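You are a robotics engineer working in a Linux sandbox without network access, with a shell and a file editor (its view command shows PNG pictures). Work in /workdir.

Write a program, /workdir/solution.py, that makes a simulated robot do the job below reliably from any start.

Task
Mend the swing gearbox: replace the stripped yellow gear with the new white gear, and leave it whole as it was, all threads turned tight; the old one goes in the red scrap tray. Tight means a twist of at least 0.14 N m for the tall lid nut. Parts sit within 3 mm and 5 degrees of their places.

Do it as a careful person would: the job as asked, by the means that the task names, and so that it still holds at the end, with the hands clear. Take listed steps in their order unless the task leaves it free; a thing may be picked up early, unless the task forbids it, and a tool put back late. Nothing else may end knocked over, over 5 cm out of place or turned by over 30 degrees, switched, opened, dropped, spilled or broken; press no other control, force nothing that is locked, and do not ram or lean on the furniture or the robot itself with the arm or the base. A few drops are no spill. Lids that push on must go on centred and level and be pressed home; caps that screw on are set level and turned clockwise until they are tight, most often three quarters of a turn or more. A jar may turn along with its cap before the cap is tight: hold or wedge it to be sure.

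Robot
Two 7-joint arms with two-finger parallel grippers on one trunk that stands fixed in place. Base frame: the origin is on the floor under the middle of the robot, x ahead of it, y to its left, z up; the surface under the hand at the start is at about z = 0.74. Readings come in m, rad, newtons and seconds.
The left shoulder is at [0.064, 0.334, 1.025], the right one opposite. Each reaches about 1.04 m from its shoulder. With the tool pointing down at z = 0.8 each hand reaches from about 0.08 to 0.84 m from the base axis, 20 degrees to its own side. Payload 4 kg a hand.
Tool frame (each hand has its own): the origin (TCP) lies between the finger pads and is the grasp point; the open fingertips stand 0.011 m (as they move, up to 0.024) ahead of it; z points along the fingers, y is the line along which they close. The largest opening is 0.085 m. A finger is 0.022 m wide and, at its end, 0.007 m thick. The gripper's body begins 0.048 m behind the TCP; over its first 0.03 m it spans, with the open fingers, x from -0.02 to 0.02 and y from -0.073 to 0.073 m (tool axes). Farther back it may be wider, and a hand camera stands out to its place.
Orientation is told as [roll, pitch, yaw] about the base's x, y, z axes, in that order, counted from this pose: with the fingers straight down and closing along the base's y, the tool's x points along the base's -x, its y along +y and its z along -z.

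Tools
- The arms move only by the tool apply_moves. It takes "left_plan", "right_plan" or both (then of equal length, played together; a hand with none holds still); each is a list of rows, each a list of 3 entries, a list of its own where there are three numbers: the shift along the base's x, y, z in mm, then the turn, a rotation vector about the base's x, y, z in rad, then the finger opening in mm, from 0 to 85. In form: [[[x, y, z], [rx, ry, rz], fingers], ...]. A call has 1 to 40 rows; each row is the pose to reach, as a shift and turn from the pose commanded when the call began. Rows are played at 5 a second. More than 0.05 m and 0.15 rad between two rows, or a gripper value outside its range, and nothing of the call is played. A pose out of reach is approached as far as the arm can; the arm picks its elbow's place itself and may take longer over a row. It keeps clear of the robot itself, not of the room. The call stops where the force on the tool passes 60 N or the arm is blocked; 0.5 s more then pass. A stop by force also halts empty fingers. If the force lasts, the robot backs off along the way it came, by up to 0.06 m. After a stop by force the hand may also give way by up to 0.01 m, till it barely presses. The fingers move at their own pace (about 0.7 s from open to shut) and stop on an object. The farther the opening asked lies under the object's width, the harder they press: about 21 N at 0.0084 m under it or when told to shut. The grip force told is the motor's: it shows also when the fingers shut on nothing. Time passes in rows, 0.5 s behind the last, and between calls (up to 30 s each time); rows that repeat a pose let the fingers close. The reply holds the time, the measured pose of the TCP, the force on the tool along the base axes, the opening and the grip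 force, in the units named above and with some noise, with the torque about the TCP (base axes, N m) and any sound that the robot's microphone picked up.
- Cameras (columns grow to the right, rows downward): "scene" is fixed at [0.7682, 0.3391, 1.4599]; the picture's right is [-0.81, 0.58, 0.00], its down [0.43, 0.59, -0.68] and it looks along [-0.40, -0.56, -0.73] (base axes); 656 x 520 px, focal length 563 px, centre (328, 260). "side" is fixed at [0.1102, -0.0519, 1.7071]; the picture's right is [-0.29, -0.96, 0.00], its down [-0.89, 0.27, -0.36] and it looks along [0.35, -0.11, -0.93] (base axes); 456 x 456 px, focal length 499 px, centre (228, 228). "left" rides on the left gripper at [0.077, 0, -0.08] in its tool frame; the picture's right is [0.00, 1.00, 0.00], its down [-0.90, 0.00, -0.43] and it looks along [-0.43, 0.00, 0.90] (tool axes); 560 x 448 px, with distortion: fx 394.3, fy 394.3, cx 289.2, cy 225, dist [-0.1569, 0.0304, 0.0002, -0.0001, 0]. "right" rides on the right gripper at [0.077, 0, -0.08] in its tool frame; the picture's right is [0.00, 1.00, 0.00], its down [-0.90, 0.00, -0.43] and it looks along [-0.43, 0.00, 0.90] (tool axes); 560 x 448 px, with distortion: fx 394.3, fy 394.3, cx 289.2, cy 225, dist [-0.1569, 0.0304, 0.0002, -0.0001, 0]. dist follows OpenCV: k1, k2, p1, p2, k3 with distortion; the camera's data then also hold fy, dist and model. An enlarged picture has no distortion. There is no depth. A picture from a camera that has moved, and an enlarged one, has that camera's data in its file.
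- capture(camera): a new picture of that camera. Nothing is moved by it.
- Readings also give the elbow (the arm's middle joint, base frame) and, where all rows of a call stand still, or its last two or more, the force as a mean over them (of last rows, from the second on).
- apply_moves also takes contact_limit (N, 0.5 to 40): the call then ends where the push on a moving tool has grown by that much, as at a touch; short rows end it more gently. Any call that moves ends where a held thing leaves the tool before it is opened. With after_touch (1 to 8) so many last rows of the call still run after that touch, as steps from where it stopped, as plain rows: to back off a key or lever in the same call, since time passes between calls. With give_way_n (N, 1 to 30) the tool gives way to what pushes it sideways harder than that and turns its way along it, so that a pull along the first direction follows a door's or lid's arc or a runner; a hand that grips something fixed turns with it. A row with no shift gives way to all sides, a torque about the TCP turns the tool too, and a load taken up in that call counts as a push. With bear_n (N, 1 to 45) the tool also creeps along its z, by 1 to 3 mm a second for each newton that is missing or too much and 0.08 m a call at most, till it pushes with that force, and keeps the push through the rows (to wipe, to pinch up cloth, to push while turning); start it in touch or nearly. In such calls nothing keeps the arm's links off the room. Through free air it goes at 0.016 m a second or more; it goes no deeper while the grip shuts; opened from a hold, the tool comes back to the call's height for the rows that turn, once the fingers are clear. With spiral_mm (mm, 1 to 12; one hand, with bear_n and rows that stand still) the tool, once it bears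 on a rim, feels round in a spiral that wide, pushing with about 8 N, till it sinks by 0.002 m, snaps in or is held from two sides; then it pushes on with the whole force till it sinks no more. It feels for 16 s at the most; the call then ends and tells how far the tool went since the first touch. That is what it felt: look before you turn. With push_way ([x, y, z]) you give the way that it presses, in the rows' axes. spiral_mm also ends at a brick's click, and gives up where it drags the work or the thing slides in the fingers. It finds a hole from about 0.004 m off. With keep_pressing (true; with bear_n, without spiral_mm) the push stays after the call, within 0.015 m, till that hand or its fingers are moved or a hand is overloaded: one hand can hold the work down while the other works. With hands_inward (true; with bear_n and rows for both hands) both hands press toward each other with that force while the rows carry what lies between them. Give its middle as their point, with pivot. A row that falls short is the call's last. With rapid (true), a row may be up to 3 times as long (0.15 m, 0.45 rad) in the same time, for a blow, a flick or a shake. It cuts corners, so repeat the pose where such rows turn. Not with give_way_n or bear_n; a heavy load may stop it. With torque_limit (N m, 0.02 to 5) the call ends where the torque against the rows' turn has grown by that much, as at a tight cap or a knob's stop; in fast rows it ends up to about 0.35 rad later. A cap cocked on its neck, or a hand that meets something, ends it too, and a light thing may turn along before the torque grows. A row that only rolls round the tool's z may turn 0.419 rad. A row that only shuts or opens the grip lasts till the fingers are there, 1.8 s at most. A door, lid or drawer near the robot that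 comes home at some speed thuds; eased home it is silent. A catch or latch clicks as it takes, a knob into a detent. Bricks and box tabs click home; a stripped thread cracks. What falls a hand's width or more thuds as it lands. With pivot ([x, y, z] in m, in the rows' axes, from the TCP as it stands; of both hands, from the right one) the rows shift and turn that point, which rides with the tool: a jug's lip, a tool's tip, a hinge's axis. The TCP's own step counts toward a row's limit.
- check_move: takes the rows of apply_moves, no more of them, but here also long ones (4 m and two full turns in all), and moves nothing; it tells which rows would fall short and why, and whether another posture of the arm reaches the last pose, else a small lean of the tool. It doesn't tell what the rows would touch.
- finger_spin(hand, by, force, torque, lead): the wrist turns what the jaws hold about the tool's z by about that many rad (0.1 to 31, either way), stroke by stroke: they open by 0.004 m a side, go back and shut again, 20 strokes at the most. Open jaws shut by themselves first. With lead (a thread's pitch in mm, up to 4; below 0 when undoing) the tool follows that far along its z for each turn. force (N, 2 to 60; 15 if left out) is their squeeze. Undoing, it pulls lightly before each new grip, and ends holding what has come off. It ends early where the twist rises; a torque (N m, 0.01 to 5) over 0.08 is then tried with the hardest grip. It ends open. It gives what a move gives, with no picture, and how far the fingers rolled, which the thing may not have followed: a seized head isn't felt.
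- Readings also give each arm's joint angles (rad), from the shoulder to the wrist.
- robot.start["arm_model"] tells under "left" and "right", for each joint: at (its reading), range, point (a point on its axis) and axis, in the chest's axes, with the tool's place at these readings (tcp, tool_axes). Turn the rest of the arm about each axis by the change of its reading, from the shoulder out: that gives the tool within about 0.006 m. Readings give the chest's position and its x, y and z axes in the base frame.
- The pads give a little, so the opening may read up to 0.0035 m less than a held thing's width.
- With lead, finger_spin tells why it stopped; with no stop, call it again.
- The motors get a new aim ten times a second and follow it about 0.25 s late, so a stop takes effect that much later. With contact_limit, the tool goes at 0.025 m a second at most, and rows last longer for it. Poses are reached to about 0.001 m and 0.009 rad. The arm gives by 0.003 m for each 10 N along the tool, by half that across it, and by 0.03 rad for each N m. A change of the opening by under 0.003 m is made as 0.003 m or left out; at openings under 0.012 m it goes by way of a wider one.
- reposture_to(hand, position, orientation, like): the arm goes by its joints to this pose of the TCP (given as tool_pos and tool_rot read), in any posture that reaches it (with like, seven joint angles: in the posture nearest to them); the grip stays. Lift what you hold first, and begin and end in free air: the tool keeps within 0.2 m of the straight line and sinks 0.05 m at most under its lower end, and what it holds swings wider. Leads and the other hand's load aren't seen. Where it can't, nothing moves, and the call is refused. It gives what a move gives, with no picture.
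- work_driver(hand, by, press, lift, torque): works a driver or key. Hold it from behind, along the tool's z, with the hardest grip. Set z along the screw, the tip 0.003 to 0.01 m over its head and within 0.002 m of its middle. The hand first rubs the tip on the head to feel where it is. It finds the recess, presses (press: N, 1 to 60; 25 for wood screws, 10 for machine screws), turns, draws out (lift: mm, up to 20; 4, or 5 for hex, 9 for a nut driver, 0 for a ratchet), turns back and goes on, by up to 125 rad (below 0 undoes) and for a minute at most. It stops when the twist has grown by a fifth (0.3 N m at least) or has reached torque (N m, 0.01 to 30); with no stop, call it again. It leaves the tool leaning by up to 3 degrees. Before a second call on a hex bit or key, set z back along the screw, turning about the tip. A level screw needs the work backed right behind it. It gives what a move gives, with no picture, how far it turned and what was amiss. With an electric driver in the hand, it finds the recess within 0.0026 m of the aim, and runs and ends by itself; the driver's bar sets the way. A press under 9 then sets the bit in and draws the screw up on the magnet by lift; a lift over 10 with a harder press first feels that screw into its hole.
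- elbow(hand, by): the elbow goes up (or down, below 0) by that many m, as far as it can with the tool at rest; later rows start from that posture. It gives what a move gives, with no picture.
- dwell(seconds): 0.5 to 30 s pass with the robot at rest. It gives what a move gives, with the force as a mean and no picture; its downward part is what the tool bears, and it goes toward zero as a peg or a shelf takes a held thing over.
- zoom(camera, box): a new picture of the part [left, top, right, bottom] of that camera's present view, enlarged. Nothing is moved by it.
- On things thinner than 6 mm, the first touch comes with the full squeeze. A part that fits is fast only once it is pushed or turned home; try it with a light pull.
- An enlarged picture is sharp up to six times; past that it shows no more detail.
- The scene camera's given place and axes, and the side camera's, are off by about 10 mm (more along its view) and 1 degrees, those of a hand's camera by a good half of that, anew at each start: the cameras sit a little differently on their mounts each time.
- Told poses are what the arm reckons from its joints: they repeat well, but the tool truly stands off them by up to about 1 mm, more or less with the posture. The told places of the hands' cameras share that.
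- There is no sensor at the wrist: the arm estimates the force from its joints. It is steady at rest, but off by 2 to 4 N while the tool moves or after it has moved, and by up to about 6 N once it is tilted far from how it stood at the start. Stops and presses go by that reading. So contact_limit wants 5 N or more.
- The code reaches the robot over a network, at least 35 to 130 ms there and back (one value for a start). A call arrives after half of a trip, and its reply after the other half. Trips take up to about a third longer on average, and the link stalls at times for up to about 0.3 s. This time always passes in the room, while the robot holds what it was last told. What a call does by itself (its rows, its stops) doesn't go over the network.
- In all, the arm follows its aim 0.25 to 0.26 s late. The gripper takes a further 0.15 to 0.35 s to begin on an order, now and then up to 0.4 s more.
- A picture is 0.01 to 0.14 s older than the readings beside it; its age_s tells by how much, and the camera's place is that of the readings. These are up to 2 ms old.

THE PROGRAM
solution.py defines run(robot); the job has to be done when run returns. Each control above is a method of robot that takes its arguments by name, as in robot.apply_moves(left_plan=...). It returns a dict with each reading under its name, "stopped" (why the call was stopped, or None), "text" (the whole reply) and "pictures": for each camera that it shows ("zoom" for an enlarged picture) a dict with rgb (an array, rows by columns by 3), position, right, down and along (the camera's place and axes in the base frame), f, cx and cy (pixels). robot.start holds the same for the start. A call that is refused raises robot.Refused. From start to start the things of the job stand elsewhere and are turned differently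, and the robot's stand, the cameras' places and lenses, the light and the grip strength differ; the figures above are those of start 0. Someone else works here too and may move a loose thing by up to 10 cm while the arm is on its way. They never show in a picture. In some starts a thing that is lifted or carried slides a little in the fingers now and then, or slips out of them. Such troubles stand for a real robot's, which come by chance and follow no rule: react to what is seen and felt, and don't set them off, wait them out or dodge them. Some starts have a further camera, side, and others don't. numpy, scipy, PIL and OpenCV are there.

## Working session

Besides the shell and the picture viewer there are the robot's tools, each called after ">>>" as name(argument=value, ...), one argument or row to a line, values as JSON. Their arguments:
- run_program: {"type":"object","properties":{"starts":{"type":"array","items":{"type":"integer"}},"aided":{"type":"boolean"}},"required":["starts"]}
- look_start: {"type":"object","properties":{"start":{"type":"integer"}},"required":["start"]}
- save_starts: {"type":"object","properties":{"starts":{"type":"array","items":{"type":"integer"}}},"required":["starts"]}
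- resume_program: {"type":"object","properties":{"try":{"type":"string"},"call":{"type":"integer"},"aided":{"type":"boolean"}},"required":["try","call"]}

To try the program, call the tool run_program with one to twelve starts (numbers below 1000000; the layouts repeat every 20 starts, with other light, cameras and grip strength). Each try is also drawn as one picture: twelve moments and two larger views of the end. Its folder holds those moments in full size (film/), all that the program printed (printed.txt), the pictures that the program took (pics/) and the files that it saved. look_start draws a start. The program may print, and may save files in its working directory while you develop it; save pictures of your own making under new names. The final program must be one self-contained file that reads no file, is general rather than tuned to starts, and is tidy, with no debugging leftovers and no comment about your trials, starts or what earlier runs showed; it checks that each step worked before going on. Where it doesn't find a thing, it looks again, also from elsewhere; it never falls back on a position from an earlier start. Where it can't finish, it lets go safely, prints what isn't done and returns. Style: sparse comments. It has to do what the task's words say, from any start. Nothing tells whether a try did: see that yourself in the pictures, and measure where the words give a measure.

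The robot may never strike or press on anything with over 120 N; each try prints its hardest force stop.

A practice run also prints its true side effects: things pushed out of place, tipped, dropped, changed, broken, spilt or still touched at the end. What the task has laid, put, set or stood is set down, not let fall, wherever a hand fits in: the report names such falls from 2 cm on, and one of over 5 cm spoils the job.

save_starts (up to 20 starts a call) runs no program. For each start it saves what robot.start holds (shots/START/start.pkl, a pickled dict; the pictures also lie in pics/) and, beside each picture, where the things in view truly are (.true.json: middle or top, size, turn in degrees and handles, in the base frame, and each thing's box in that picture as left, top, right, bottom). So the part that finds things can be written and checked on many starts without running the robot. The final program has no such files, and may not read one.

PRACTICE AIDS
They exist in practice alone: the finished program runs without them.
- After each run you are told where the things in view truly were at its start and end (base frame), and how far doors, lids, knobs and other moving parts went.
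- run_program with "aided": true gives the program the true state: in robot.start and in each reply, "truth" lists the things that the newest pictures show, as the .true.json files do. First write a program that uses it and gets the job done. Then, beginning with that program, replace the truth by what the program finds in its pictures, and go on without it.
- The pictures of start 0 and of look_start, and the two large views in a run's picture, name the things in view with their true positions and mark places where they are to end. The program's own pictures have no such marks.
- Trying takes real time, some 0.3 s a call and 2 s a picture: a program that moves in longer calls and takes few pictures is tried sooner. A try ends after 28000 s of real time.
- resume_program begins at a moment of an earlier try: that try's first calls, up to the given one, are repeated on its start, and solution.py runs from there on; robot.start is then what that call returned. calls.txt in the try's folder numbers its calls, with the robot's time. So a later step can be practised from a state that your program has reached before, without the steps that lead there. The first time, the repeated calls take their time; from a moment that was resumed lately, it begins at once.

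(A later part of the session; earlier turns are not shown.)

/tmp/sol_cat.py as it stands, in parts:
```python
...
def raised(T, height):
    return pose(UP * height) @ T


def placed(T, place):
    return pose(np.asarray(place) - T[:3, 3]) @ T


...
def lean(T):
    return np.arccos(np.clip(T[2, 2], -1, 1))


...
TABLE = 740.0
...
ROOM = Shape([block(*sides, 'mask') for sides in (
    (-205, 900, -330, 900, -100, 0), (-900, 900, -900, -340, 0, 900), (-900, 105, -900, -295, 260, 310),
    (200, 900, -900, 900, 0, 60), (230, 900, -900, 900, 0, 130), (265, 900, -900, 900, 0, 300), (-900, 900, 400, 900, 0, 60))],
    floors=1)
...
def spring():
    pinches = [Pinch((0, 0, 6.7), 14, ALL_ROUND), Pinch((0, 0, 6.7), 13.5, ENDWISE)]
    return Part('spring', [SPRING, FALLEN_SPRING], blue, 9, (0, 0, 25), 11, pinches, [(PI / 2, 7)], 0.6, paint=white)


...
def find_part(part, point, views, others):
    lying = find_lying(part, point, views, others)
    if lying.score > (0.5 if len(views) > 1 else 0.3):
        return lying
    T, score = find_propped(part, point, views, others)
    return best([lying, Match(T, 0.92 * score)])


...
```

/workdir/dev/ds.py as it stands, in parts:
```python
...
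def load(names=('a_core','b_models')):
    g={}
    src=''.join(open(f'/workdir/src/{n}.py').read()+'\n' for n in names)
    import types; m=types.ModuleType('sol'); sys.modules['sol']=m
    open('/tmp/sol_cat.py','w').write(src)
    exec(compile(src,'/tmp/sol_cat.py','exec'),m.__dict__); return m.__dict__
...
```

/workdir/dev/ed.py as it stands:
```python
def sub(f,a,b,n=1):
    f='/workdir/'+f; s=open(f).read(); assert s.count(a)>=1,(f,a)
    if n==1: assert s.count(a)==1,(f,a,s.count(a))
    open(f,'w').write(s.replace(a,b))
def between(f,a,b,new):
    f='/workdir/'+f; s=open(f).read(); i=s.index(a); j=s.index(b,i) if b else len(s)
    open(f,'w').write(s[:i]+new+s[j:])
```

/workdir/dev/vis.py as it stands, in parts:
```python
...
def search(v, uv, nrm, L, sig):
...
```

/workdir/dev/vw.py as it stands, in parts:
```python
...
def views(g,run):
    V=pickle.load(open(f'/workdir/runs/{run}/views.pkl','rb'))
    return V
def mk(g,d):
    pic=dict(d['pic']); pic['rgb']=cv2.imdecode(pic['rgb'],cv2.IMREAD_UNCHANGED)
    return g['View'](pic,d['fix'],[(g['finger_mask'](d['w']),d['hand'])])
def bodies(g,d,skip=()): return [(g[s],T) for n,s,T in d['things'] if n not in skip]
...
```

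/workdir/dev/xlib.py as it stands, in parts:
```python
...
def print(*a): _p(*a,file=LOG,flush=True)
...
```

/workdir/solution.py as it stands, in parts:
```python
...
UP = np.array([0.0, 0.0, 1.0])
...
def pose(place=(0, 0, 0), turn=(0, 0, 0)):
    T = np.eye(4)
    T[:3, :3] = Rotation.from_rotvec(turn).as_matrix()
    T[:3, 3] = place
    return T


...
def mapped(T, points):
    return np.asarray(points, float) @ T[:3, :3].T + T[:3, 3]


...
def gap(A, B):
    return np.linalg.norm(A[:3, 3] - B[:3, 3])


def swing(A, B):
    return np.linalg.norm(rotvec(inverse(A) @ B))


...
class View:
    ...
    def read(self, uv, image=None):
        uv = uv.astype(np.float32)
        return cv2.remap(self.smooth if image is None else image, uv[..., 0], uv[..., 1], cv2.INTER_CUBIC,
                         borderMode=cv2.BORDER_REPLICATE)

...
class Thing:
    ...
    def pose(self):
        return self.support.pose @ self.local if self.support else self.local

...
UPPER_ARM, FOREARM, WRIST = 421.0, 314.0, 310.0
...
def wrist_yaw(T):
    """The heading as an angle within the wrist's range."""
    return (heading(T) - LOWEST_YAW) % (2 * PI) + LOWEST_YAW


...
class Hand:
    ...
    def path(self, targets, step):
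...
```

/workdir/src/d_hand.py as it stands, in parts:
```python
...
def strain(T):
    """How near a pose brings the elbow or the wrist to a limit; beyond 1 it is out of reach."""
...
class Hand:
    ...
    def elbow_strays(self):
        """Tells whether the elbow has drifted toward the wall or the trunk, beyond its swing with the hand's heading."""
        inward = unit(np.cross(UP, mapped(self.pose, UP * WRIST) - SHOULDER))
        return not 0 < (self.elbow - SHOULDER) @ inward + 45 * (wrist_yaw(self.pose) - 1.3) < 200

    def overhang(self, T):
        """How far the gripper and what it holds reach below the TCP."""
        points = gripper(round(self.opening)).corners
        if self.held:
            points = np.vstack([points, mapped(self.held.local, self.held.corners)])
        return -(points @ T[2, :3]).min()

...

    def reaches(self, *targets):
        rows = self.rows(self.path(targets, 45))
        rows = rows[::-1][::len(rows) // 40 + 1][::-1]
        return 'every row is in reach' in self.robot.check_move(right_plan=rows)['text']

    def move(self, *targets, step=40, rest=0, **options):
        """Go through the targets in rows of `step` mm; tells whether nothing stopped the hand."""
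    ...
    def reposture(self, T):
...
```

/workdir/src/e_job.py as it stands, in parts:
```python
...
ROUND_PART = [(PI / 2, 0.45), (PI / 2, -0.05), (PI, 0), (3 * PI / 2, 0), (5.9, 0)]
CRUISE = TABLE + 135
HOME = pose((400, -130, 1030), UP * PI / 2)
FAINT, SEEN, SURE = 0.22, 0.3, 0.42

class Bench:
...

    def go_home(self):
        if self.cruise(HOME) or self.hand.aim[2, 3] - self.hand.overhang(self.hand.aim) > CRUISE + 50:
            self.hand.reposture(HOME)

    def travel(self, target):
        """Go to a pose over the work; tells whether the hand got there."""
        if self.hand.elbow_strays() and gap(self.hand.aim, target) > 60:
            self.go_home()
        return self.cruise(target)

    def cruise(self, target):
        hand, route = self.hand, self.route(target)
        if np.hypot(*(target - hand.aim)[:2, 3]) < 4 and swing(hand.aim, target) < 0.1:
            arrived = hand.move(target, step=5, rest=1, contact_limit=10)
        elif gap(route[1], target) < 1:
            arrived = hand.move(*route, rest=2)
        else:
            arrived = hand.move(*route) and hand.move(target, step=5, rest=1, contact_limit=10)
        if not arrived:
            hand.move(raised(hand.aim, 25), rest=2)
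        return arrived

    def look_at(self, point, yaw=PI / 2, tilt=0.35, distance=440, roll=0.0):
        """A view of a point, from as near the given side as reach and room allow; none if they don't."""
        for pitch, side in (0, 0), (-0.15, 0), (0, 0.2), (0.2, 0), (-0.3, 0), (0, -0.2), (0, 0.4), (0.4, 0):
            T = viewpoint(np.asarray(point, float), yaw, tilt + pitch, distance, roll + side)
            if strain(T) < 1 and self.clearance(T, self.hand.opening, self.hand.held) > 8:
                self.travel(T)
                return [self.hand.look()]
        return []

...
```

```bash
cd /workdir && cat > dev/el.py <<'E'
import re,glob,sys
sys.path.insert(0,'/workdir')
from solution import *
np.set_printoptions(precision=3,suppress=True,linewidth=200)
rows=[]
for d in sorted(glob.glob('/workdir/runs/03[2-9]*')+glob.glob('/workdir/runs/04*')):
    try: L=open(d+'/log.txt').read().split('\n')
    except OSError: continue
    last=None
    for l in L:
        m=re.search(r'#(\d+)\s+(apply_|repost|finger) (\d+).*?\[\s*([-\d. ]+)\] \[([-\d., e]+)\].* ey([-\d.]+) sw(-?\d+)',l)
        if not m or int(m.group(1))<3: continue
        if '106' in d and 221<int(m.group(1))<230: continue
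        T=pose(np.array(m.group(4).split(),float),Rotation.from_euler('xyz',eval('['+m.group(5)+']')).as_rotvec())
        if last is not None and gap(T,last)<30 and swing(T,last)<0.2: continue
        last=T
        w=mapped(T,UP*WRIST)
        rows.append((*w,*T[:2,2],wrist_yaw(T),float(m.group(6))*1000,d.split('/')[-1],m.group(1)))
A=np.array([r[:7] for r in rows]); print(len(A))
X=np.c_[np.ones(len(A)),A[:,:6]]
for name,cols in (('all',[0,1,2,3,4,5,6]),('y,uy',[0,2,5]),('y,ux,uy',[0,2,4,5]),('x,y,uy,yaw',[0,1,2,5,6])):
    w=1+5*(np.hypot(A[:,3],A[:,4])>0.2)
    c=np.linalg.lstsq(X[:,cols]*w[:,None],A[:,6]*w,rcond=None)[0]; r=A[:,6]-X[:,cols]@c
    print(name,c,r.std(),np.percentile(r,[0.1,1,50,99]))
for i in np.argsort(A[:,6])[:40]: print(A[i],rows[i][7:],int(r[i]))
print('leaning out'); 
for i in np.argsort(A[:,4])[:30]: print(A[i],rows[i][7:],int(r[i]))
E
python3 dev/el.py
```

```text
7323
all [257.193   0.149   0.563  -0.335 -21.578  19.937 -25.162] 42.48885998070058 [-157.285  -76.493   10.348  119.684]
y,uy [-156.07     0.603   34.791] 66.51613632763369 [-166.413 -127.251   18.176  180.84 ]
y,ux,uy [-154.797    0.605   18.747   31.876] 66.45654528990954 [-166.226 -128.226   17.142  179.829]
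x,y,uy,yaw [-142.138    0.071    0.603    3.004  -16.38 ] 52.923249065855 [-150.414  -99.015   18.897  154.604]
[ 321.766 -342.333 1050.697   -0.428   -0.451    3.434 -540.   ] ('036_start0', '263') -156
[ 323.402 -341.845 1052.79    -0.423   -0.449    3.43  -520.   ] ('036_start0', '219') -137
[ 374.961 -342.063 1075.815   -0.285   -0.447    3.463 -490.   ] ('036_start0', '241') -110
[ 321.507 -342.881 1150.582   -0.429   -0.449    3.436 -490.   ] ('036_start0', '262') -106
[ 374.057 -341.644 1075.724   -0.286   -0.444    3.463 -490.   ] ('036_start0', '306') -110
[ 374.152 -341.585 1076.38    -0.286   -0.447    3.466 -490.   ] ('036_start0', '286') -110
[ 372.709 -337.118 1078.736   -0.289   -0.433    3.464 -480.   ] ('036_start0', '328') -103
[ 371.336 -336.485 1077.805   -0.293   -0.432    3.471 -480.   ] ('036_start0', '368') -103
[ 372.599 -337.616 1079.196   -0.289   -0.435    3.467 -480.   ] ('036_start0', '348') -102
[ 322.628 -340.943 1152.369   -0.425   -0.447    3.43  -480.   ] ('036_start0', '218') -97
[ 388.822 -207.538 1199.196   -0.002   -0.005    5.901 -450.   ] ('035_start64', '168') -113
[ 374.207 -340.406 1172.161   -0.284   -0.444    3.464 -440.   ] ('036_start0', '240') -61
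[ 373.107 -339.111 1172.536   -0.286   -0.439    3.466 -440.   ] ('036_start0', '305') -61
[ 389.154 -207.063 1166.999   -0.001   -0.003    5.902 -440.   ] ('035_start64', '154') -104
[ 389.125 -205.669 1166.099   -0.002    0.001    5.901 -440.   ] ('035_start64', '150') -104
[ 373.421 -339.081 1172.535   -0.286   -0.44     3.466 -440.   ] ('036_start0', '285') -61
[ 388.394 -206.446 1167.799   -0.003   -0.001    5.903 -440.   ] ('035_start64', '162') -104
[ 387.573 -206.801 1167.396   -0.004   -0.003    5.899 -440.   ] ('035_start64', '158') -104
[ 389.001 -207.969 1167.796    0.      -0.005    5.903 -440.   ] ('035_start64', '166') -103
[ 388.116 -207.682 1165.592   -0.004   -0.006    5.901 -440.   ] ('035_start64', '146') -103
[ 389.194 -207.044 1199.699   -0.003   -0.001    5.901 -430.   ] ('033_start44', '167') -94
[ 388.739 -205.649 1166.299   -0.003    0.001    5.896 -430.   ] ('033_start44', '149') -94
[ 389.024 -205.77  1166.399   -0.002    0.001    5.903 -430.   ] ('033_start58', '146') -94
[ 388.249 -205.639 1166.298   -0.004    0.001    5.902 -430.   ] ('033_start44', '145') -94
[ 371.664 -335.924 1172.949   -0.291   -0.433    3.471 -430.   ] ('036_start0', '347') -53
[ 371.171 -333.567 1173.814   -0.292   -0.425    3.474 -430.   ] ('036_start0', '367') -54
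[ 370.961 -334.381 1172.988   -0.292   -0.43     3.464 -430.   ] ('036_start0', '327') -54
[ 388.315 -207.935 1199.796   -0.002   -0.005    5.896 -430.   ] ('033_start58', '172') -93
[ 400.72  -130.301 1340.099    0.002   -0.       1.569 -430.   ] ('036_start7', '346') -212
[ 388.953 -207.263 1169.199   -0.001   -0.003    5.901 -420.   ] ('033_start58', '166') -83
[ 388.031 -206.289 1166.996   -0.005    0.       5.896 -420.   ] ('033_start44', '153') -84
[ 388.619 -207.537 1169.696   -0.002   -0.005    5.899 -420.   ] ('033_start58', '170') -83
[ 389.416 -308.036 1169.096   -0.002   -0.005    5.897 -420.   ] ('033_start45', '369') -23
[ 389.84  -307.252 1168.798   -0.001   -0.004    5.903 -420.   ] ('033_start45', '373') -23
[ 390.53  -207.194 1169.098    0.001   -0.004    5.902 -420.   ] ('037_start112', '254') -84
[ 388.838 -205.651 1169.099   -0.003    0.001    5.898 -420.   ] ('033_start44', '161') -84
[ 388.925 -206.069 1168.699   -0.002    0.001    5.901 -420.   ] ('033_start58', '162') -84
[ 388.548 -205.64  1167.698   -0.004    0.001    5.903 -420.   ] ('033_start44', '157') -84
[ 388.795 -206.547 1169.299   -0.003   -0.001    5.904 -420.   ] ('033_start44', '165') -84
[ 388.965 -207.123 1167.697   -0.003   -0.003    5.904 -420.   ] ('033_start58', '154') -83
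leaning out
[ 346.319 -311.814 1128.507    0.281   -0.622    2.002 -210.   ] ('037_start112', '92') 130
[ 359.9   -338.731 1027.332    0.281   -0.62     2.002 -190.   ] ('037_start112', '97') 165
[ 347.161 -310.718 1018.934    0.283   -0.619    2.001 -170.   ] ('037_start112', '93') 169
[ 326.692 -143.362 1062.391   -0.119   -0.511    2.823 -350.   ] ('037_start117', '48') -96
[ 327.031 -141.6   1174.217   -0.119   -0.505    2.82  -270.   ] ('037_start117', '47') -18
[ 329.845 -138.653 1065.161   -0.11    -0.497    2.832 -340.   ] ('033_start57', '42') -89
[ 330.174 -138.736 1175.974   -0.112   -0.496    2.828 -270.   ] ('033_start57', '41') -19
[ 325.127 -291.02  1047.814    0.029   -0.47     2.497 -350.   ] ('036_start7', '776') -13
[ 325.125 -306.327 1078.989    0.027   -0.469    2.496 -350.   ] ('036_start7', '779') -3
[ 321.766 -342.333 1050.697   -0.428   -0.451    3.434 -540.   ] ('036_start0', '263') -156
[ 321.507 -342.881 1150.582   -0.429   -0.449    3.436 -490.   ] ('036_start0', '262') -106
[ 323.402 -341.845 1052.79    -0.423   -0.449    3.43  -520.   ] ('036_start0', '219') -137
[ 374.152 -341.585 1076.38    -0.286   -0.447    3.466 -490.   ] ('036_start0', '286') -110
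[ 374.961 -342.063 1075.815   -0.285   -0.447    3.463 -490.   ] ('036_start0', '241') -110
[ 322.628 -340.943 1152.369   -0.425   -0.447    3.43  -480.   ] ('036_start0', '218') -97
[ 374.057 -341.644 1075.724   -0.286   -0.444    3.463 -490.   ] ('036_start0', '306') -110
[ 374.207 -340.406 1172.161   -0.284   -0.444    3.464 -440.   ] ('036_start0', '240') -61
[ 373.421 -339.081 1172.535   -0.286   -0.44     3.466 -440.   ] ('036_start0', '285') -61
[ 373.107 -339.111 1172.536   -0.286   -0.439    3.466 -440.   ] ('036_start0', '305') -61
[ 372.599 -337.616 1079.196   -0.289   -0.435    3.467 -480.   ] ('036_start0', '348') -102
[ 321.66  -293.132 1084.666    0.021   -0.434    2.497 -340.   ] ('036_start7', '772') -1
[ 372.709 -337.118 1078.736   -0.289   -0.433    3.464 -480.   ] ('036_start0', '328') -103
[ 371.664 -335.924 1172.949   -0.291   -0.433    3.471 -430.   ] ('036_start0', '347') -53
[ 321.334 -293.107 1188.486    0.018   -0.432    2.498 -330.   ] ('036_start7', '771') 8
[ 371.336 -336.485 1077.805   -0.293   -0.432    3.471 -480.   ] ('036_start0', '368') -103
[ 370.961 -334.381 1172.988   -0.292   -0.43     3.464 -430.   ] ('036_start0', '327') -54
[ 371.171 -333.567 1173.814   -0.292   -0.425    3.474 -430.   ] ('036_start0', '367') -54
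[ 416.324 -142.051 1089.515   -0.193   -0.39     4.341 -280.   ] ('037_start101', '42') -9
[ 415.469 -142.02  1180.152   -0.197   -0.389    4.344 -300.   ] ('037_start101', '41') -29
[ 419.081 -140.804 1090.373   -0.187   -0.388    4.296 -280.   ] ('035_start61', '42') -11
```

```bash
cd /workdir && cat >> dev/el.py <<'E'
print('----')
yaw=A[:,5]; ux,uy=A[:,3],A[:,4]
pitch=ux*np.cos(yaw)+uy*np.sin(yaw); side=-ux*np.sin(yaw)+uy*np.cos(yaw)
F=dict(one=np.ones(len(A)),x=A[:,0],y=A[:,1],z=A[:,2],ux=ux,uy=uy,yaw=yaw,pitch=pitch,side=side,uxy=ux*yaw,uyy=uy*yaw)
w=1+8*(np.abs(side)>0.15)+3*(np.abs(pitch)>0.3)
for cols in (['one','y','side'],['one','y','side','yaw'],['one','y','side','yaw','pitch'],['one','y','z','side','yaw','pitch','ux','uy'],list(F)):
    X=np.array([F[c] for c in cols]).T
    c=np.linalg.lstsq(X*w[:,None],A[:,6]*w,rcond=None)[0]; r=A[:,6]-X@c
    print(dict(zip(cols,c.round(2))),r.std().round(),np.percentile(r,[0.1,1,50,99]),r[np.abs(side)>0.15].std())
seen=set()
for i in np.argsort(side):
    k=(rows[i][7],round(side[i],1),round(yaw[i],1))
    if abs(side[i])>0.22 and k not in seen and A[i,2]<1130: seen.add(k); print(A[i,:3].round(),'yaw %.1f pitch %.2f side %.2f'%(yaw[i],pitch[i],side[i]),'ey',A[i,6],'ey-wy',int(A[i,6]-A[i,1]),rows[i][7:])
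E
python3 dev/el.py | sed -n '/----/,$p'
```

```text
----
{'one': np.float64(-141.53), 'y': np.float64(0.68), 'side': np.float64(-124.33)} 67.0 [-166.959 -126.342   10.639  176.096] 45.49598344962448
{'one': np.float64(-102.76), 'y': np.float64(0.63), 'side': np.float64(-114.54), 'yaw': np.float64(-18.88)} 53.0 [-140.104  -99.274   17.184  149.937] 42.64055917946847
{'one': np.float64(-82.36), 'y': np.float64(0.67), 'side': np.float64(-81.68), 'yaw': np.float64(-20.36), 'pitch': np.float64(-61.26)} 52.0 [-155.003 -103.396    7.176  138.949] 40.18998448776253
{'one': np.float64(271.46), 'y': np.float64(0.58), 'z': np.float64(-0.28), 'side': np.float64(-107.23), 'yaw': np.float64(-28.53), 'pitch': np.float64(-136.8), 'ux': np.float64(-105.43), 'uy': np.float64(104.41)} 43.0 [-135.593  -85.448    4.795  108.426] 32.95997834859352
{'one': np.float64(235.93), 'x': np.float64(0.09), 'y': np.float64(0.59), 'z': np.float64(-0.28), 'ux': np.float64(-288.02), 'uy': np.float64(-33.41), 'yaw': np.float64(-29.07), 'pitch': np.float64(-75.16), 'side': np.float64(-165.2), 'uxy': np.float64(61.03), 'uyy': np.float64(38.18)} 42.0 [-117.997  -82.55     3.541  105.321] 31.073918887814187
[ 144.  -99. 1049.] yaw 4.6 pitch -0.05 side -0.75 ey -70.0 ey-wy 28 ('036_start13', '674')
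[ 616.   88. 1082.] yaw 1.8 pitch 0.08 side -0.39 ey -80.0 ey-wy -168 ('037_start108', '1341')
[  66.  104. 1047.] yaw 2.7 pitch 0.53 side 0.24 ey -40.0 ey-wy -143 ('033_start58', '47')
[  42.   97. 1045.] yaw 2.4 pitch 0.52 side 0.29 ey -40.0 ey-wy -136 ('033_start44', '46')
[ 322. -342. 1051.] yaw 3.4 pitch 0.54 side 0.31 ey -540.0 ey-wy -197 ('036_start0', '263')
[ 371. -336. 1078.] yaw 3.5 pitch 0.42 side 0.31 ey -480.0 ey-wy -143 ('036_start0', '368')
[ 322. -293. 1085.] yaw 2.5 pitch -0.28 side 0.33 ey -340.0 ey-wy -46 ('036_start7', '772')
[ 325. -291. 1048.] yaw 2.5 pitch -0.31 side 0.36 ey -350.0 ey-wy -58 ('036_start7', '776')
[ 119.  196. 1032.] yaw 2.1 pitch 0.52 side 0.39 ey 10.0 ey-wy -185 ('035_start63', '45')
[ 117.  191. 1032.] yaw 2.1 pitch 0.51 side 0.40 ey 10.0 ey-wy -180 ('033_start43', '45')
[ 117.  197. 1031.] yaw 2.0 pitch 0.48 side 0.43 ey 10.0 ey-wy -186 ('037_start103', '45')
[ 330. -139. 1065.] yaw 2.8 pitch -0.05 side 0.51 ey -340.0 ey-wy -201 ('033_start57', '42')
[ 327. -143. 1062.] yaw 2.8 pitch -0.05 side 0.52 ey -350.0 ey-wy -206 ('037_start117', '48')
```

```bash
cd /workdir && python3 - <<'E'
import sys; sys.path.insert(0,'dev')
from ed import *
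sub('src/d_hand.py','''    def reaches(self, *targets):
        rows = self.rows(self.path(targets, 45))
        rows = rows[::-1][::len(rows) // 40 + 1][::-1]
        return 'every row is in reach' in self.robot.check_move(right_plan=rows)['text']
''','''    def easy(self, *targets):
        """Tells whether the way through the targets is free of poses for which the arm would swing its elbow about."""
        return max(map(strain, self.path(targets, 40))) <= max(0.95, *(strain(T) + 0.01 for T in (self.aim, targets[-1])))

    def reaches(self, *targets):
        rows = self.rows(self.path(targets, 45))
        rows = rows[::-1][::len(rows) // 40 + 1][::-1]
        return self.easy(*targets) and 'every row is in reach' in self.robot.check_move(right_plan=rows)['text']
''')
between('src/e_job.py','    def go_home(self):','    def look_at(','''    def go_home(self):
        hand = self.hand
        if not hand.easy(*self.route(HOME)):
            self.cruise(placed(hand.aim, HOME[:3, 3] + [60, 0, 0]))
        if self.cruise(HOME) or hand.aim[2, 3] - hand.overhang(hand.aim) > CRUISE + 50:
            hand.reposture(HOME)

    def travel(self, target):
        """Go to a pose over the work, if need be from a fresh posture; tells whether the hand got there."""
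        hand = self.hand
        if hand.elbow_strays() and gap(hand.aim, target) > 60 or not hand.easy(*self.route(target)):
            self.go_home()
        return hand.easy(*self.route(target)) and self.cruise(target) and self.elbow_clear()

    def elbow_clear(self):
        return self.room.local is None or self.hand.elbow[1] > self.room.pose[1, 3] - ELBOW_ROOM

    def cruise(self, target):
        hand, route = self.hand, self.route(target)
        if np.hypot(*(target - hand.aim)[:2, 3]) < 4 and swing(hand.aim, target) < 0.1:
            arrived = hand.move(target, step=5, rest=1, contact_limit=10)
        elif gap(route[1], target) < 1:
            arrived = hand.move(*route, rest=2)
        else:
            arrived = hand.move(*route) and self.elbow_clear() and hand.move(target, step=5, rest=1, contact_limit=10)
        if not arrived:
            hand.move(raised(hand.aim, 25), rest=2)
        return arrived

''')
sub('src/e_job.py','CRUISE = TABLE + 135\n','CRUISE = TABLE + 135\nELBOW_ROOM = 320\n')
E
python3 dev/dg.py 037_start112 037_start108 | cut -c1-2500; grep -n "HARNESS" runs/037_start112/log.txt runs/037_start108/log.txt; grep "TRUE.*spring" runs/037_start108/log.txt | tail -5;  grep "TRUE.*spring" runs/037_start112/log.txt | tail -5
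```

```text
037_start112 
    #48 DROP[put knob]; #49 heard: thud, thud; #51 seek knob; #81 weak knob 0.43 [ 343.16 -; #81 found  [ 343.16 -132.4 765.55] r[-3.089, -0.574, -0.368]; #82 grasp knob proper False clr 0.0; #90 lay_down knob; #97 seek knob; #110 weak knob 0.40 [ 261.3 -1; #122 weak knob 0.41 [ 261.5 -1; #134 weak knob 0.42 [ 261.27 -; #134 found  [ 261.27 -124.14 748.13] r[-1.353, -0.601, -0.024]; #135 grasp knob proper False clr 1.4; #143 lay_down knob; #150 seek knob; #163 found  [ 254.68 -108.41 739.92] r[-0.0, -0.0, 0.0]; #295 DROP[take spring]; #298 seek spring; #307 found  [ 390.7 -149.88 811.13] r[0.002, -0.001, 0.002]; #377 DROP[put spring]; #380 seek spring; #415 weak spring 0.02 [ 402.58; #431 weak spring 0.20 [353.72 ; #444 repost; #450 weak spring 0.20 [365.57 ; #459 weak spring 0.00 None; #475 weak spring 0.08 [370.99 ; #489 repost; #495 weak spring 0.09 [363.47 ; #511 weak spring 0.24 [ 387.45; #529 weak spring 0.25 [352.5 -; #536 weak spring 0.00 None; #556 weak spring 0.09 [ 180.84; #574 weak spring 0.23 [353.47 ; #591 weak spring 0.23 [354.74 ; #609 weak spring 0.21 [353.53 ; #622 weak spring 0.25 [ 380.79; #622 found  [ 392.77 -146.92 819.43] r[0.002, -0.001, 0.003]; #632 grip spring NO; #642 grip spring NO; #652 grip spring NO; #662 grip spring NO; #672 grip spring NO; #682 grip spring NO; #692 grip spring NO; #697 sight spring NO; #697 seek spring; #724 weak spring 0.10 [371.4 -; #736 repost; #742 weak spring 0.22 [353.56 ; #749 found  [ 387.08 -130.54 753.76] r[0.162, 1.553, 0.096]
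037_start108 
    #40 grasp new gear proper False clr 1.0; #160 DROP[put lid nut]; #161 heard: thud; #163 seek lid nut; #193 found  [ 503.58 -246.91 746.44] r[-0.419, -1.326, 0.047]; #194 grasp lid nut proper False clr -1.9; #201 grip lid nut NO; #201 seek lid nut; #215 found  [ 504.04 -247.24 746.14] r[-0.431, -1.36, 0.041]; #216 grasp lid nut proper False clr 1.6; #224 lay_down lid nut; #231 seek lid nut; #246 found  [259.05 72.9 746.25] r[1.405, -0.287, 0.05]; #247 grasp lid nut proper False clr 1.9; #255 lay_down lid nut; #262 seek lid nut; #273 repost; #279 found  [275.09 -29.11 739.55] r[0.001, -0.001, -0.0]; #370 DROP[put new gear]; #382 found  [ 389.88 -149.39 792.46] r[0.001, -0.001, -0.041]; #411 DROP[put spring]; #414 seek spring; #439 weak spring 0.00 None; #447 repost; #450 weak spring 0.26 [ 394.69; #465 weak spring 0.22 [491.53 ; #483 weak spring 0.13 [470.2 3; #502 weak spring 0.11 [376.46 ; #508 weak spring 0.00 None; #515 weak spring 0.00 None; #533 weak spring 0.22 [491.31 ; #541 weak spring 0.00 None; #548 weak spring 0.00 None; #550 repost; #559 weak spring 0.00 None; #574 weak spring 0.26 [440.35 ; #592 weak spring 0.27 [440.36 ; #604 weak spring 0.14 [ 376.35; #604 found  [ 393.04 -146.49 819.05] r[0.001, -0.0, -0.0]; #609 sight spring NO; #609 seek spring; #636 weak spring 0.22 [ 402.76; #650 weak spring 0.21 [490.07 ; #666 weak spring 0.23 [491.14 ; #684 weak spring 0.13 [476.22 ; #686 repost; #704 weak spring 0.10 [466.67 ; #710 weak spring 0.27 [ 399.22; #727 weak spring 0.01 [ 396.83; #745 weak spring 0.29 [440.26 ; #762 weak spring 0.15 [ 363.1 ; #769 weak spring 0.00 None; #771 repost; #789 weak spring 0.22 [441.16 ; #804 weak spring 0.22 [494.64 ; #822 weak spring 0.26 [440.27 ; #835 weak spring 0.12 [ 358.74; #835 found  [440.26 115.58 750.1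 ] r[0.223, 0.393, 0.001]; #836 grasp spring proper False clr -3.9; #845 grip spring NO; #845 seek spring; #860 weak spring 0.24 [488.32 ; #869 weak spring 0.33 [ 452.72; #887 weak spring 0.23 [487.44 ; #905 weak spring 0.22 [432.69 ; #922 weak spring 0.10 [376.59 ; #928 weak spring 0.00 None; #935 weak spring 0.00 None; #937 repost; #954 weak spring 0.23 [487.47 ; #971 weak spring 0.14 [ 376.66; #987 weak spring 0.28 [ 382.05; #1002 weak spring 0.25 [471.67 ; #1018 weak spring 0.26 [437.07 ; #1036 weak spring 0.28 [488.46 ; #1048 weak spring 0.13 [ 365.71; #1048 found  [ 452.72 -120.81 753.95] r[-0.48, -1.477, 0.021]; #1049 grasp spring proper False clr -17.5; #1054 seek spring; #1072 weak spring 0.23
runs/037_start112/log.txt:86:  74.9 #48 HARNESS left the tool knob [ 381.43 -129.98  910.33]
runs/037_start112/log.txt:591: 640.6 #295 HARNESS left the tool spring [ 389.9  -150.18  881.97]
runs/037_start112/log.txt:830: 769.7 #377 HARNESS left the tool spring [ 370.54 -120.46  899.8 ]
runs/037_start108/log.txt:331: 423.1 #160 HARNESS left the tool lid nut [ 399.52 -187.46  928.12]
runs/037_start108/log.txt:798: 799.5 #370 HARNESS left the tool new gear [ 390.87 -149.51  901.12]
runs/037_start108/log.txt:913: 865.3 #411 HARNESS left the tool spring [ 397.84 -116.27  899.41]
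 741.9 #334         TRUE clutch spring (0.428, 0.016, 0.775) -89.0 0
 744.5 #335         TRUE clutch spring (0.428, 0.016, 0.758) -89.0 0
 863.4 #409         TRUE clutch spring (0.429, 0.016, 0.758) -89.0 0
 865.3 #410         TRUE clutch spring (0.429, 0.016, 0.781) -89.0 0
 868.7 #412         TRUE clutch spring (0.446, -0.117, 0.754) -111.0 90
1256.9 #651         TRUE clutch spring (0.379, -0.128, 0.804) -148.0 23
1269.8 #661         TRUE clutch spring (0.379, -0.128, 0.804) -149.0 23
1293.2 #680         TRUE clutch spring (0.379, -0.128, 0.804) -150.0 23
1295.0 #681         TRUE clutch spring (0.379, -0.128, 0.804) -151.0 23
1307.9 #691         TRUE clutch spring (0.379, -0.128, 0.804) -152.0 23
```

```bash
cd /workdir && grep -n -E "look |find_on_post|find_loose" runs/037_start112/log.txt | awk -F'#' '{split($2,a," "); if (a[1]>378 && a[1]<440) print}' | cut -c1-160; cat dev/vw.py | head -40
```

```text
838: 777.5 #382       look 132 pose-aim [0.46 0.55 0.2 ] [-3.  1.  3.]
840: 781.1 #385       look 134 pose-aim [ 0.7  -0.16 -0.15] [ 1. -4.  1.]
842: 784.8 #388       look 136 pose-aim [0.69 0.12 0.24] [ 6. -1. -1.]
855: 784.8 #389   -> find_on_post spring 0.26 [ 392.77 -146.92  819.43] r[0.002, -0.001, 0.003]
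857: 791.6 #391       look 138 pose-aim [-0.39  0.48 -0.49] [ 1. -2.  3.]
859: 793.9 #394       look 140 pose-aim [0.19 0.41 0.65] [-0. -0. -2.]
861: 797.5 #397       look 142 pose-aim [-0.35  0.29 -0.13] [ 1. -2.  3.]
874: 797.5 #398   -> find_on_post spring 0.04 [291.5    2.19 750.83] r[0.0, -0.001, 0.002]
876: 802.0 #400       look 144 pose-aim [-0.71  0.01  0.26] [ 3.  2. -3.]
884: 818.0 #408       look 151 pose-aim [ 0.04 -0.05 -0.17] [-1.  4.  5.]
886: 822.3 #411       look 153 pose-aim [ 0.56 -0.78 -0.31] [5. 0. 3.]
888: 826.0 #414       look 155 pose-aim [0.06 0.21 0.05] [ 2. -5. -0.]
894: 826.0 #415   -> find_loose spring 0.02 [ 402.58 -125.96  765.19] r[-1.16, -0.002, 0.003]
896: 834.7 #417       look 157 pose-aim [-0.05  0.31  0.16] [-1.  0.  0.]
903: 848.3 #424       look 163 pose-aim [ 0.52  0.26 -0.26] [-3. -0. -3.]
905: 850.5 #427       look 165 pose-aim [ 0.01 -0.24  0.49] [-0. -3.  3.]
907: 854.2 #430       look 167 pose-aim [-0.32  0.08 -0.18] [ 0. -0. -0.]
913: 854.2 #431   -> find_loose spring 0.20 [353.72 -15.84 749.93] r[0.748, 0.212, -0.004]
915: 868.1 #433       look 169 pose-aim [ 0.44  0.22 -0.08] [ 5. -3.  1.]
import sys,pickle,cv2,numpy as np
sys.path.insert(0,'/workdir/dev')
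from ds import *
def views(g,run):
    V=pickle.load(open(f'/workdir/runs/{run}/views.pkl','rb'))
    return V
def mk(g,d):
    pic=dict(d['pic']); pic['rgb']=cv2.imdecode(pic['rgb'],cv2.IMREAD_UNCHANGED)
    return g['View'](pic,d['fix'],[(g['finger_mask'](d['w']),d['hand'])])
def bodies(g,d,skip=()): return [(g[s],T) for n,s,T in d['things'] if n not in skip]
if __name__=='__main__':
    g=load(); ims=[]; raw='-r' in sys.argv
    for a in sys.argv[1:]:
        if a=='-r': continue
        run,idx=a.split(':'); V=views(g,run)
        for i in idx.split(','):
            d=V[int(i)]; v=mk(g,d); B=bodies(g,d)
            im=draw(v,[] if raw else B,1,B); im=cv2.resize(im,(560,448))
            cv2.putText(im,f'{run} {i} #{d["n"]} {d["held"]}',(5,15),0,0.5,(255,255,0),1); ims.append(im)
    sheet(ims,3)
```

```bash
cd /workdir && python3 dev/vw.py 037_start112:133,135,137,144,157,169 -r
```

```text
(no output)
```

View /tmp/m.png

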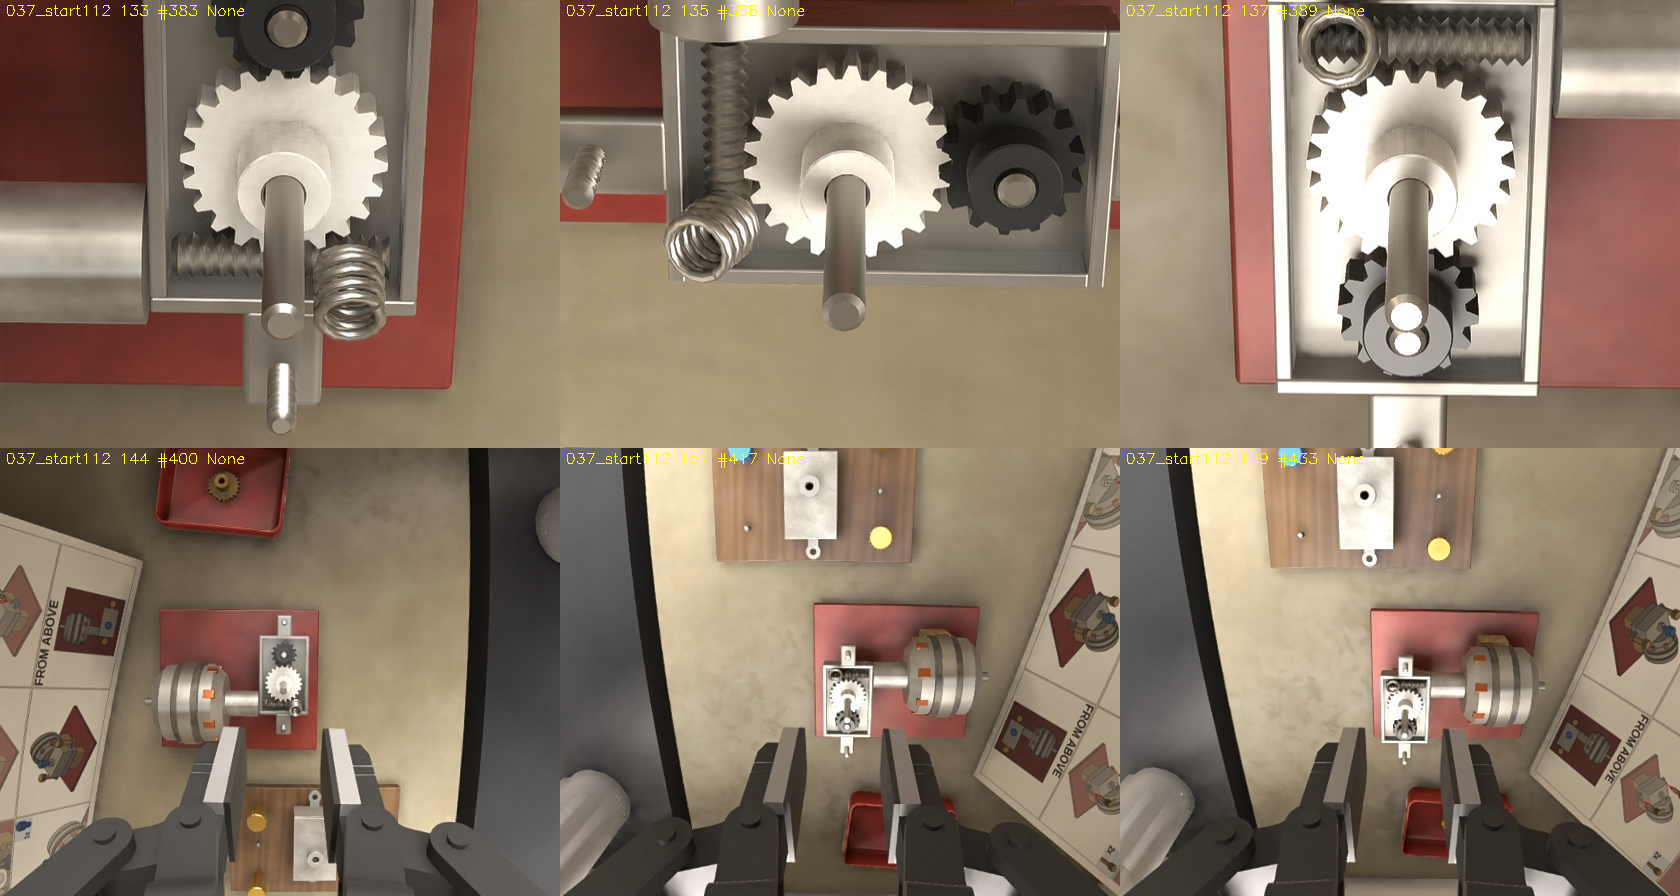

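```bash
cd /workdir && grep -n -E "TRUE (swing|gearbox|fan|.*box)" runs/037_start103/log.txt | head -12; python3 dev/dg.py 037_start103 | cut -c1-2500
```

```text
2:   6.0 #1         TRUE gearbox lid (0.39, -0.157, 0.816) -90.0 0
12:  17.3 #5         TRUE gearbox parts board (0.422, 0.052, 0.75) -113.0 0
13:  17.3 #5         TRUE gearbox leaflet (0.718, -0.091, 0.873) -83.0 0
202: 174.4 #99         TRUE gearbox lid (0.39, -0.157, 0.817) -90.0 0
206: 191.0 #102         TRUE gearbox lid (0.39, -0.157, 0.816) -90.0 0
209: 192.5 #103         TRUE gearbox lid (0.39, -0.157, 0.817) -90.0 0
224: 245.1 #114         TRUE gearbox lid (0.39, -0.157, 0.816) -90.0 0
227: 246.5 #115         TRUE gearbox lid (0.39, -0.157, 0.817) -90.0 0
296: 309.4 #140         TRUE gearbox lid (0.39, -0.157, 0.816) -90.0 0
389: 434.9 #181         TRUE gearbox lid (0.39, -0.157, 0.817) -90.0 0
391: 438.9 #182         TRUE gearbox lid (0.39, -0.157, 0.883) -90.0 0
396: 441.2 #184         TRUE gearbox lid (0.42, 0.047, 0.893) -113.0 0
037_start103 S.18 S.21 S.25 | S.18 S.21 S.25 |
    #40 check; #203 DROP[put spring]; #206 seek spring; #243 found  [262.41 -67.04 746.03] r[1.511, -0.322, -0.054]; #244 grasp spring proper False clr 2.0; #252 lay_down spring; #259 seek spring; #278 found  [292.04 -63.35 739.08] r[0.0, 0.0, -0.0]; #289 DROP[put spring]; #292 seek spring; #310 found  [349.28 44.78 751.65] r[0.0, -0.0, -0.401]; #469 DROP[put lid nut]; #470 heard: thud; #472 seek lid nut; #505 found  [ 397.38 -126.08 753.97] r[-1.417, 0.002, -0.006]; #506 grasp lid nut proper False clr 1.6; #514 lay_down lid nut; #521 seek lid nut; #534 found  [ 257.3 -107.33 745.95] r[1.29, 0.576, 0.008]; #535 grasp lid nut proper False clr 2.2; #543 lay_down lid nut; #550 seek lid nut; #568 found  [ 274.73 -148.82 740.53] r[0.0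, 0.001, -0.0]; #582 track gearbox NO; #592 spiral[lid nut][4.0, 0.2, -9.0]; #645 spiral[knob][-0.1, 0.7, 0.1]
```

```bash
cd /workdir && cat dev/ds.py | head -30; cat > /tmp/t2.py <<'E'
import sys,time; sys.path.insert(0,'/workdir/dev')
from vw import *
g=load(); globals().update({k:v for k,v in g.items() if k not in('views',)})
V=pickle.load(open('/workdir/runs/037_start112/views.pkl','rb'))
vs=[mk(g,V[i]) for i in (133,135,137)]; B=bodies(g,V[133]); box=[T for n,s,T in V[133]['things'] if n=='gearbox'][0]
B.append((ROOM,pose(box[:3,3])))
for y in (15,0,-20):
    t=time.time(); m=find_part(spring(),mapped(box,(0,y,62)),vs,B); print(y,m.score,None if m.pose is None else (mapped(m.pose,spring().centre),lean(m.pose)),time.time()-t)
E
OMP_NUM_THREADS=1 python3 /tmp/t2.py
```

```text
import pickle,glob,sys,numpy as np
from PIL import Image
np.set_printoptions(precision=3,suppress=True,linewidth=170)
def load(names=('a_core','b_models')):
    g={}
    src=''.join(open(f'/workdir/src/{n}.py').read()+'\n' for n in names)
    import types; m=types.ModuleType('sol'); sys.modules['sol']=m
    open('/tmp/sol_cat.py','w').write(src)
    exec(compile(src,'/tmp/sol_cat.py','exec'),m.__dict__); return m.__dict__
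def sets(pat='02[123]_*'):
    for f in sorted(glob.glob(f'/workdir/runs/{pat}/cal.pkl')):
        D,T=pickle.load(open(f,'rb')); yield f.split('/')[-2],D,T
def toolT(d):
    T=np.eye(4); T[:3,:3]=d['R']; T[:3,3]=d['p']*1000; return T
def draw(v,bodies,scale=2,others=(),crop=None):
    import cv2
    im=cv2.resize(v.rgb.astype(np.uint8),None,fx=scale,fy=scale,interpolation=cv2.INTER_CUBIC); al=[]
    for shape,T in bodies:
        pts,uv,n=v.edges(shape,T,others)
        if not len(uv): continue
        al.append(uv)
        span=max(2,0.4*v.scale(T[:3,3])); o,c=v.nearest_edges(uv,n,span)
        for p,oo,cc in zip(uv,o,c):
            cv2.circle(im,tuple(int(round(c)) for c in (p+.5)*scale-.5),1,(0,255,0) if abs(oo)<.4*span and cc>8 else (255,0,255),-1)
    if crop and al:
        uv=np.vstack(al)*scale; c=(uv.min(0)+uv.max(0))/2; h=max((uv.max(0)-uv.min(0)).max()/2+20,40)
        M=np.array([[crop/2/h,0,crop/2-c[0]*crop/2/h],[0,crop/2/h,crop/2-c[1]*crop/2/h]])
        im=cv2.warpAffine(im,M,(crop,crop),flags=cv2.INTER_AREA)
    return im
def sheet(ims,cols,width=1700,out='/tmp/m.png'):Traceback (most recent call last):
  File "/tmp/t2.py", line 8, in <module>
    t=time.time(); m=find_part(spring(),mapped(box,(0,y,62)),vs,B); print(y,m.score,None if m.pose is None else (mapped(m.pose,spring().centre),lean(m.pose)),time.time()-t)
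                     ^^^^^^^^^
NameError: name 'find_part' is not defined
```

```bash
cd /workdir && sed -i "s/g=load();/g=load(('a_core','b_models','c_find'));/" /tmp/t2.py && OMP_NUM_THREADS=1 python3 /tmp/t2.py; awk -F'#' '{split($2,a," "); if (a[1]>=505 && a[1]<=515) print}' runs/037_start103/log.txt | grep -v "fit " | cut -c1-260;  awk -F'#' '{split($2,a," "); if (a[1]>=580 && a[1]<=594) print}' runs/037_start103/log.txt | grep -v "fit " | cut -c1-260
```

```text
15 0.5434701410617966 (array([ 378.716, -128.769,  806.458]), np.float64(0.00023601914366408764)) 1.6425483226776123
0 0.5254288971309155 (array([ 378.587, -128.324,  803.588]), np.float64(0.40480186554359815)) 9.689480781555176
-20 0.22258734597462607 (array([ 392.002, -171.039,  795.881]), np.float64(8.373109657759732e-05)) 9.422467231750488
1038.2 #505    find_part 0.49 [ 397.38 -126.08  753.97] r[-1.417, 0.002, -0.006] 12.3s
1038.2 #505   -> find_loose lid nut 0.49 [ 397.38 -126.08  753.97] r[-1.417, 0.002, -0.006]
1038.2 #505   -> seek lid nut None [ 397.38 -126.08  753.97] r[-1.417, 0.002, -0.006]
1038.2 #505 take lid nut
1038.2 #506   -> choose_grasp lid nut hand [397.71 -83.25 770.23] r[0.001, 1.05, 1.564] w20 o34 proper False clr 1.6
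1059.9 #507      apply_ 30  [397.3 -52.6 896.8] [-0.003, 1.051, 1.56] F [0.3 0.5 1.9] Tz -0.01 w45.6 g0 ey0.05 sw136 q7 -2.22
1065.1 #508      apply_ 23 {'contact_limit': 10} [397.7 -53.1 787.4] [-0.001, 1.051, 1.562] F [3.  0.8 4.7] Tz -0.37 w45.6 g0 ey0.07 sw133 q7 -2.31
1065.1 #509       look 172 pose-aim [-0.37 -0.35 -0.11] [-0. -2. -1.]
1065.1 #510   -> track room True [ 389.   -148.95  739.75] r[0.0, 0.0, 0.0]
1065.1 #510   -> sight lid nut True local [ 7.84 22.82 13.72] r[-1.407, 0.002, -0.023]
1065.1 #510 grip lid nut
1066.7 #511      apply_ 2  [398.4 -53.2 788.1] [-0.002, 1.044, 1.548] F [ 1.8 -0.2  3.6] Tz -0.24 w33.6 g0 ey0.07 sw132 q7 -2.31
1069.1 #512      apply_ 9 {'contact_limit': 7} [397.8 -83.7 770. ] [-0.002, 1.044, 1.548] F [ 2.2 -0.4  3.1] Tz -0.33 w33.6 g0 ey0.07 sw146 q7 -2.31
1070.6 #513      apply_ 2  [398.  -83.4 770.1] [-0.002, 1.044, 1.548] F [ 2.4 -0.1  3. ] Tz -0.36 w19.2 g26 ey0.07 sw146 q7 -2.31
1072.0 #514         TRUE tall lid nut (0.398, -0.108, 0.77) -151.0 81
1072.0 #514      apply_ 4 {'contact_limit': 14} [397.7 -84.  784.4] [-0.002, 1.042, 1.548] F [ 2.1 -0.9  1.9] Tz -0.28 w19.2 g26 ey0.07 sw147 q7 -2.30
1072.0 #514   -> grip lid nut True [ 396.54 -126.7   767.68] r[-1.405, 0.002, -0.023]
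1072.0 #514   -> take lid nut None [ 396.54 -126.7   767.68] r[-1.405, 0.002, -0.023]
1072.0 #514 lay_down lid nut
1195.0 #580         TRUE tall lid nut (0.39, -0.206, 0.848) 20.0 0
1195.0 #580      apply_ 11 {'contact_limit': 10} [ 388.7 -205.2  881.1] [0.0, -0.002, 3.14] F [0.2 0.1 1.2] Tz -0.1 w19.6 g27 ey-0.21 sw160 q7 0.00
1195.0 #581       look 201 pose-aim [0.35 0.15 0.29] [-2. -1. -2.]
1195.0 #582 sight_held lid nut was [ -0.13  -0.01 -53.74] r[-0.003, 0.002, -1.571]
1195.0 #582   -> sight_held lid nut None local [ -0.04  -0.19 -54.14] r[-0.007, -0.003, -1.571]
1195.0 #582   -> track gearbox False [ 380.49 -164.32  739.64] r[-0.0, 0.0, 0.125]
1197.9 #584         TRUE tall lid nut (0.389, -0.22, 0.895) 27.0 0
1197.9 #584      apply_ 3  [ 387.2 -219.4  928.6] [0.004, -0.005, -3.016] F [-0.6  0.5  1. ] Tz -0.14 w19.6 g27 ey-0.24 sw149 q7 0.05
1200.8 #585         TRUE tall lid nut (0.384, -0.123, 0.822) -2.0 0
1200.8 #585         TRUE tall lid nut (0.389, -0.221, 0.847) 27.0 0
1200.8 #585      apply_ 11 {'contact_limit': 10} [ 387.7 -219.9  880.7] [0.005, -0.005, -3.018] F [ 0.1 -0.4 -1.1] Tz -0.18 w19.6 g27 ey-0.22 sw162 q7 0.15
1200.8 #586       look 203 pose-aim [-0.03 -0.42 -0.83] [-2. -2. -1.]
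1200.8 #587 sight_held lid nut was [ -0.04  -0.19 -54.14] r[-0.007, -0.003, -1.571]
1200.8 #587   -> sight_held lid nut None local [  0.19  -0.39 -54.43] r[-0.008, -0.005, -1.571]
1200.8 #587   -> track gearbox True [ 381.83 -164.3   739.61] r[-0.0, 0.0, 0.099]
1200.8 #587 lower lid nut
1203.4 #588         TRUE tall lid nut (0.389, -0.221, 0.842) 26.0 0
1203.4 #588      apply_ 3  [ 387.5 -220.1  875.5] [0.005, -0.005, -3.04] F [ 0.7 -0.9  1.4] Tz -0.14 w19.6 g26 ey-0.22 sw163 q7 0.14
1205.5 #589         TRUE tall lid nut (0.389, -0.221, 0.834) 26.0 0
1205.5 #589      apply_ 10 {'contact_limit': 6} [ 387.9 -220.1  867.8] [0.005, -0.005, -3.04] F [ 1.1 -1.9  2.4] Tz -0.13 w19.6 g27 ey-0.21 sw164 q7 0.15 stopped in row 7 (right hand): TOUCH lies on the row's line, as far along as the tool got
1205.5 #590         TRUE tall lid nut (0.384, -0.123, 0.822) -2.0 0
1205.5 #590       look 205 pose-aim [-0.   -0.19 -0.02] [ 1. -4.  2.]
1205.5 #591 sight_held lid nut was [  0.19  -0.39 -54.43] r[-0.008, -0.005, -1.571]
1205.5 #591   -> sight_held lid nut None local [  0.27  -0.33 -54.61] r[-0.008, -0.006, -1.571]
1211.4 #592         TRUE gearbox lid (0.389, -0.172, 0.816) -84.0 0
1211.4 #592         TRUE tall lid nut (0.394, -0.22, 0.825) 23.0 0
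1211.4 #592      apply_ 3 {'bear_n': 8, 'spiral_mm': 3} [ 391.9 -219.8  858.7] [-0.007, 0.002, -3.04] F [1.1 1.4 1.6] Tz -0.05 w19.6 g27 ey-0.21 sw163 q7 0.19 the right tool went since the first touch: [0.004, 0.0002, -0.009] stopped in row 3 (right hand): it 
1211.4 #592   -> lower lid nut True [ 391.67 -219.11  804.09] r[-0.01, -0.013, 1.672]
1211.4 #592 screw lid nut
1216.8 #593         TRUE new white gear (0.385, -0.168, 0.802) 13.0 0
1216.8 #593         TRUE gearbox lid (0.385, -0.175, 0.816) -86.0 0
1216.8 #593         TRUE tall lid nut (0.381, -0.126, 0.822) -3.0 0
1216.8 #593         TRUE tall lid nut (0.389, -0.224, 0.825) -112.0 0
1216.8 #593         TRUE table fan motor (0.433, -0.161, 0.795) -86.0 0
1216.8 #593      apply_ 23  [ 388.3 -222.4  858.4] [-0.014, -0.005, 0.903] F [ 9.9  2.4 -2.5] Tz -0.1 w19.2 g27 ey-0.09 sw177 q7 -1.68
1218.7 #594      apply_ 2  [ 388.3 -222.4  858.4] [-0.012, -0.005, 0.901] F [ 1.5 -1.7  0.5] Tz -0.12 w31.2 g0 ey-0.09 sw176 q7 -1.68
```

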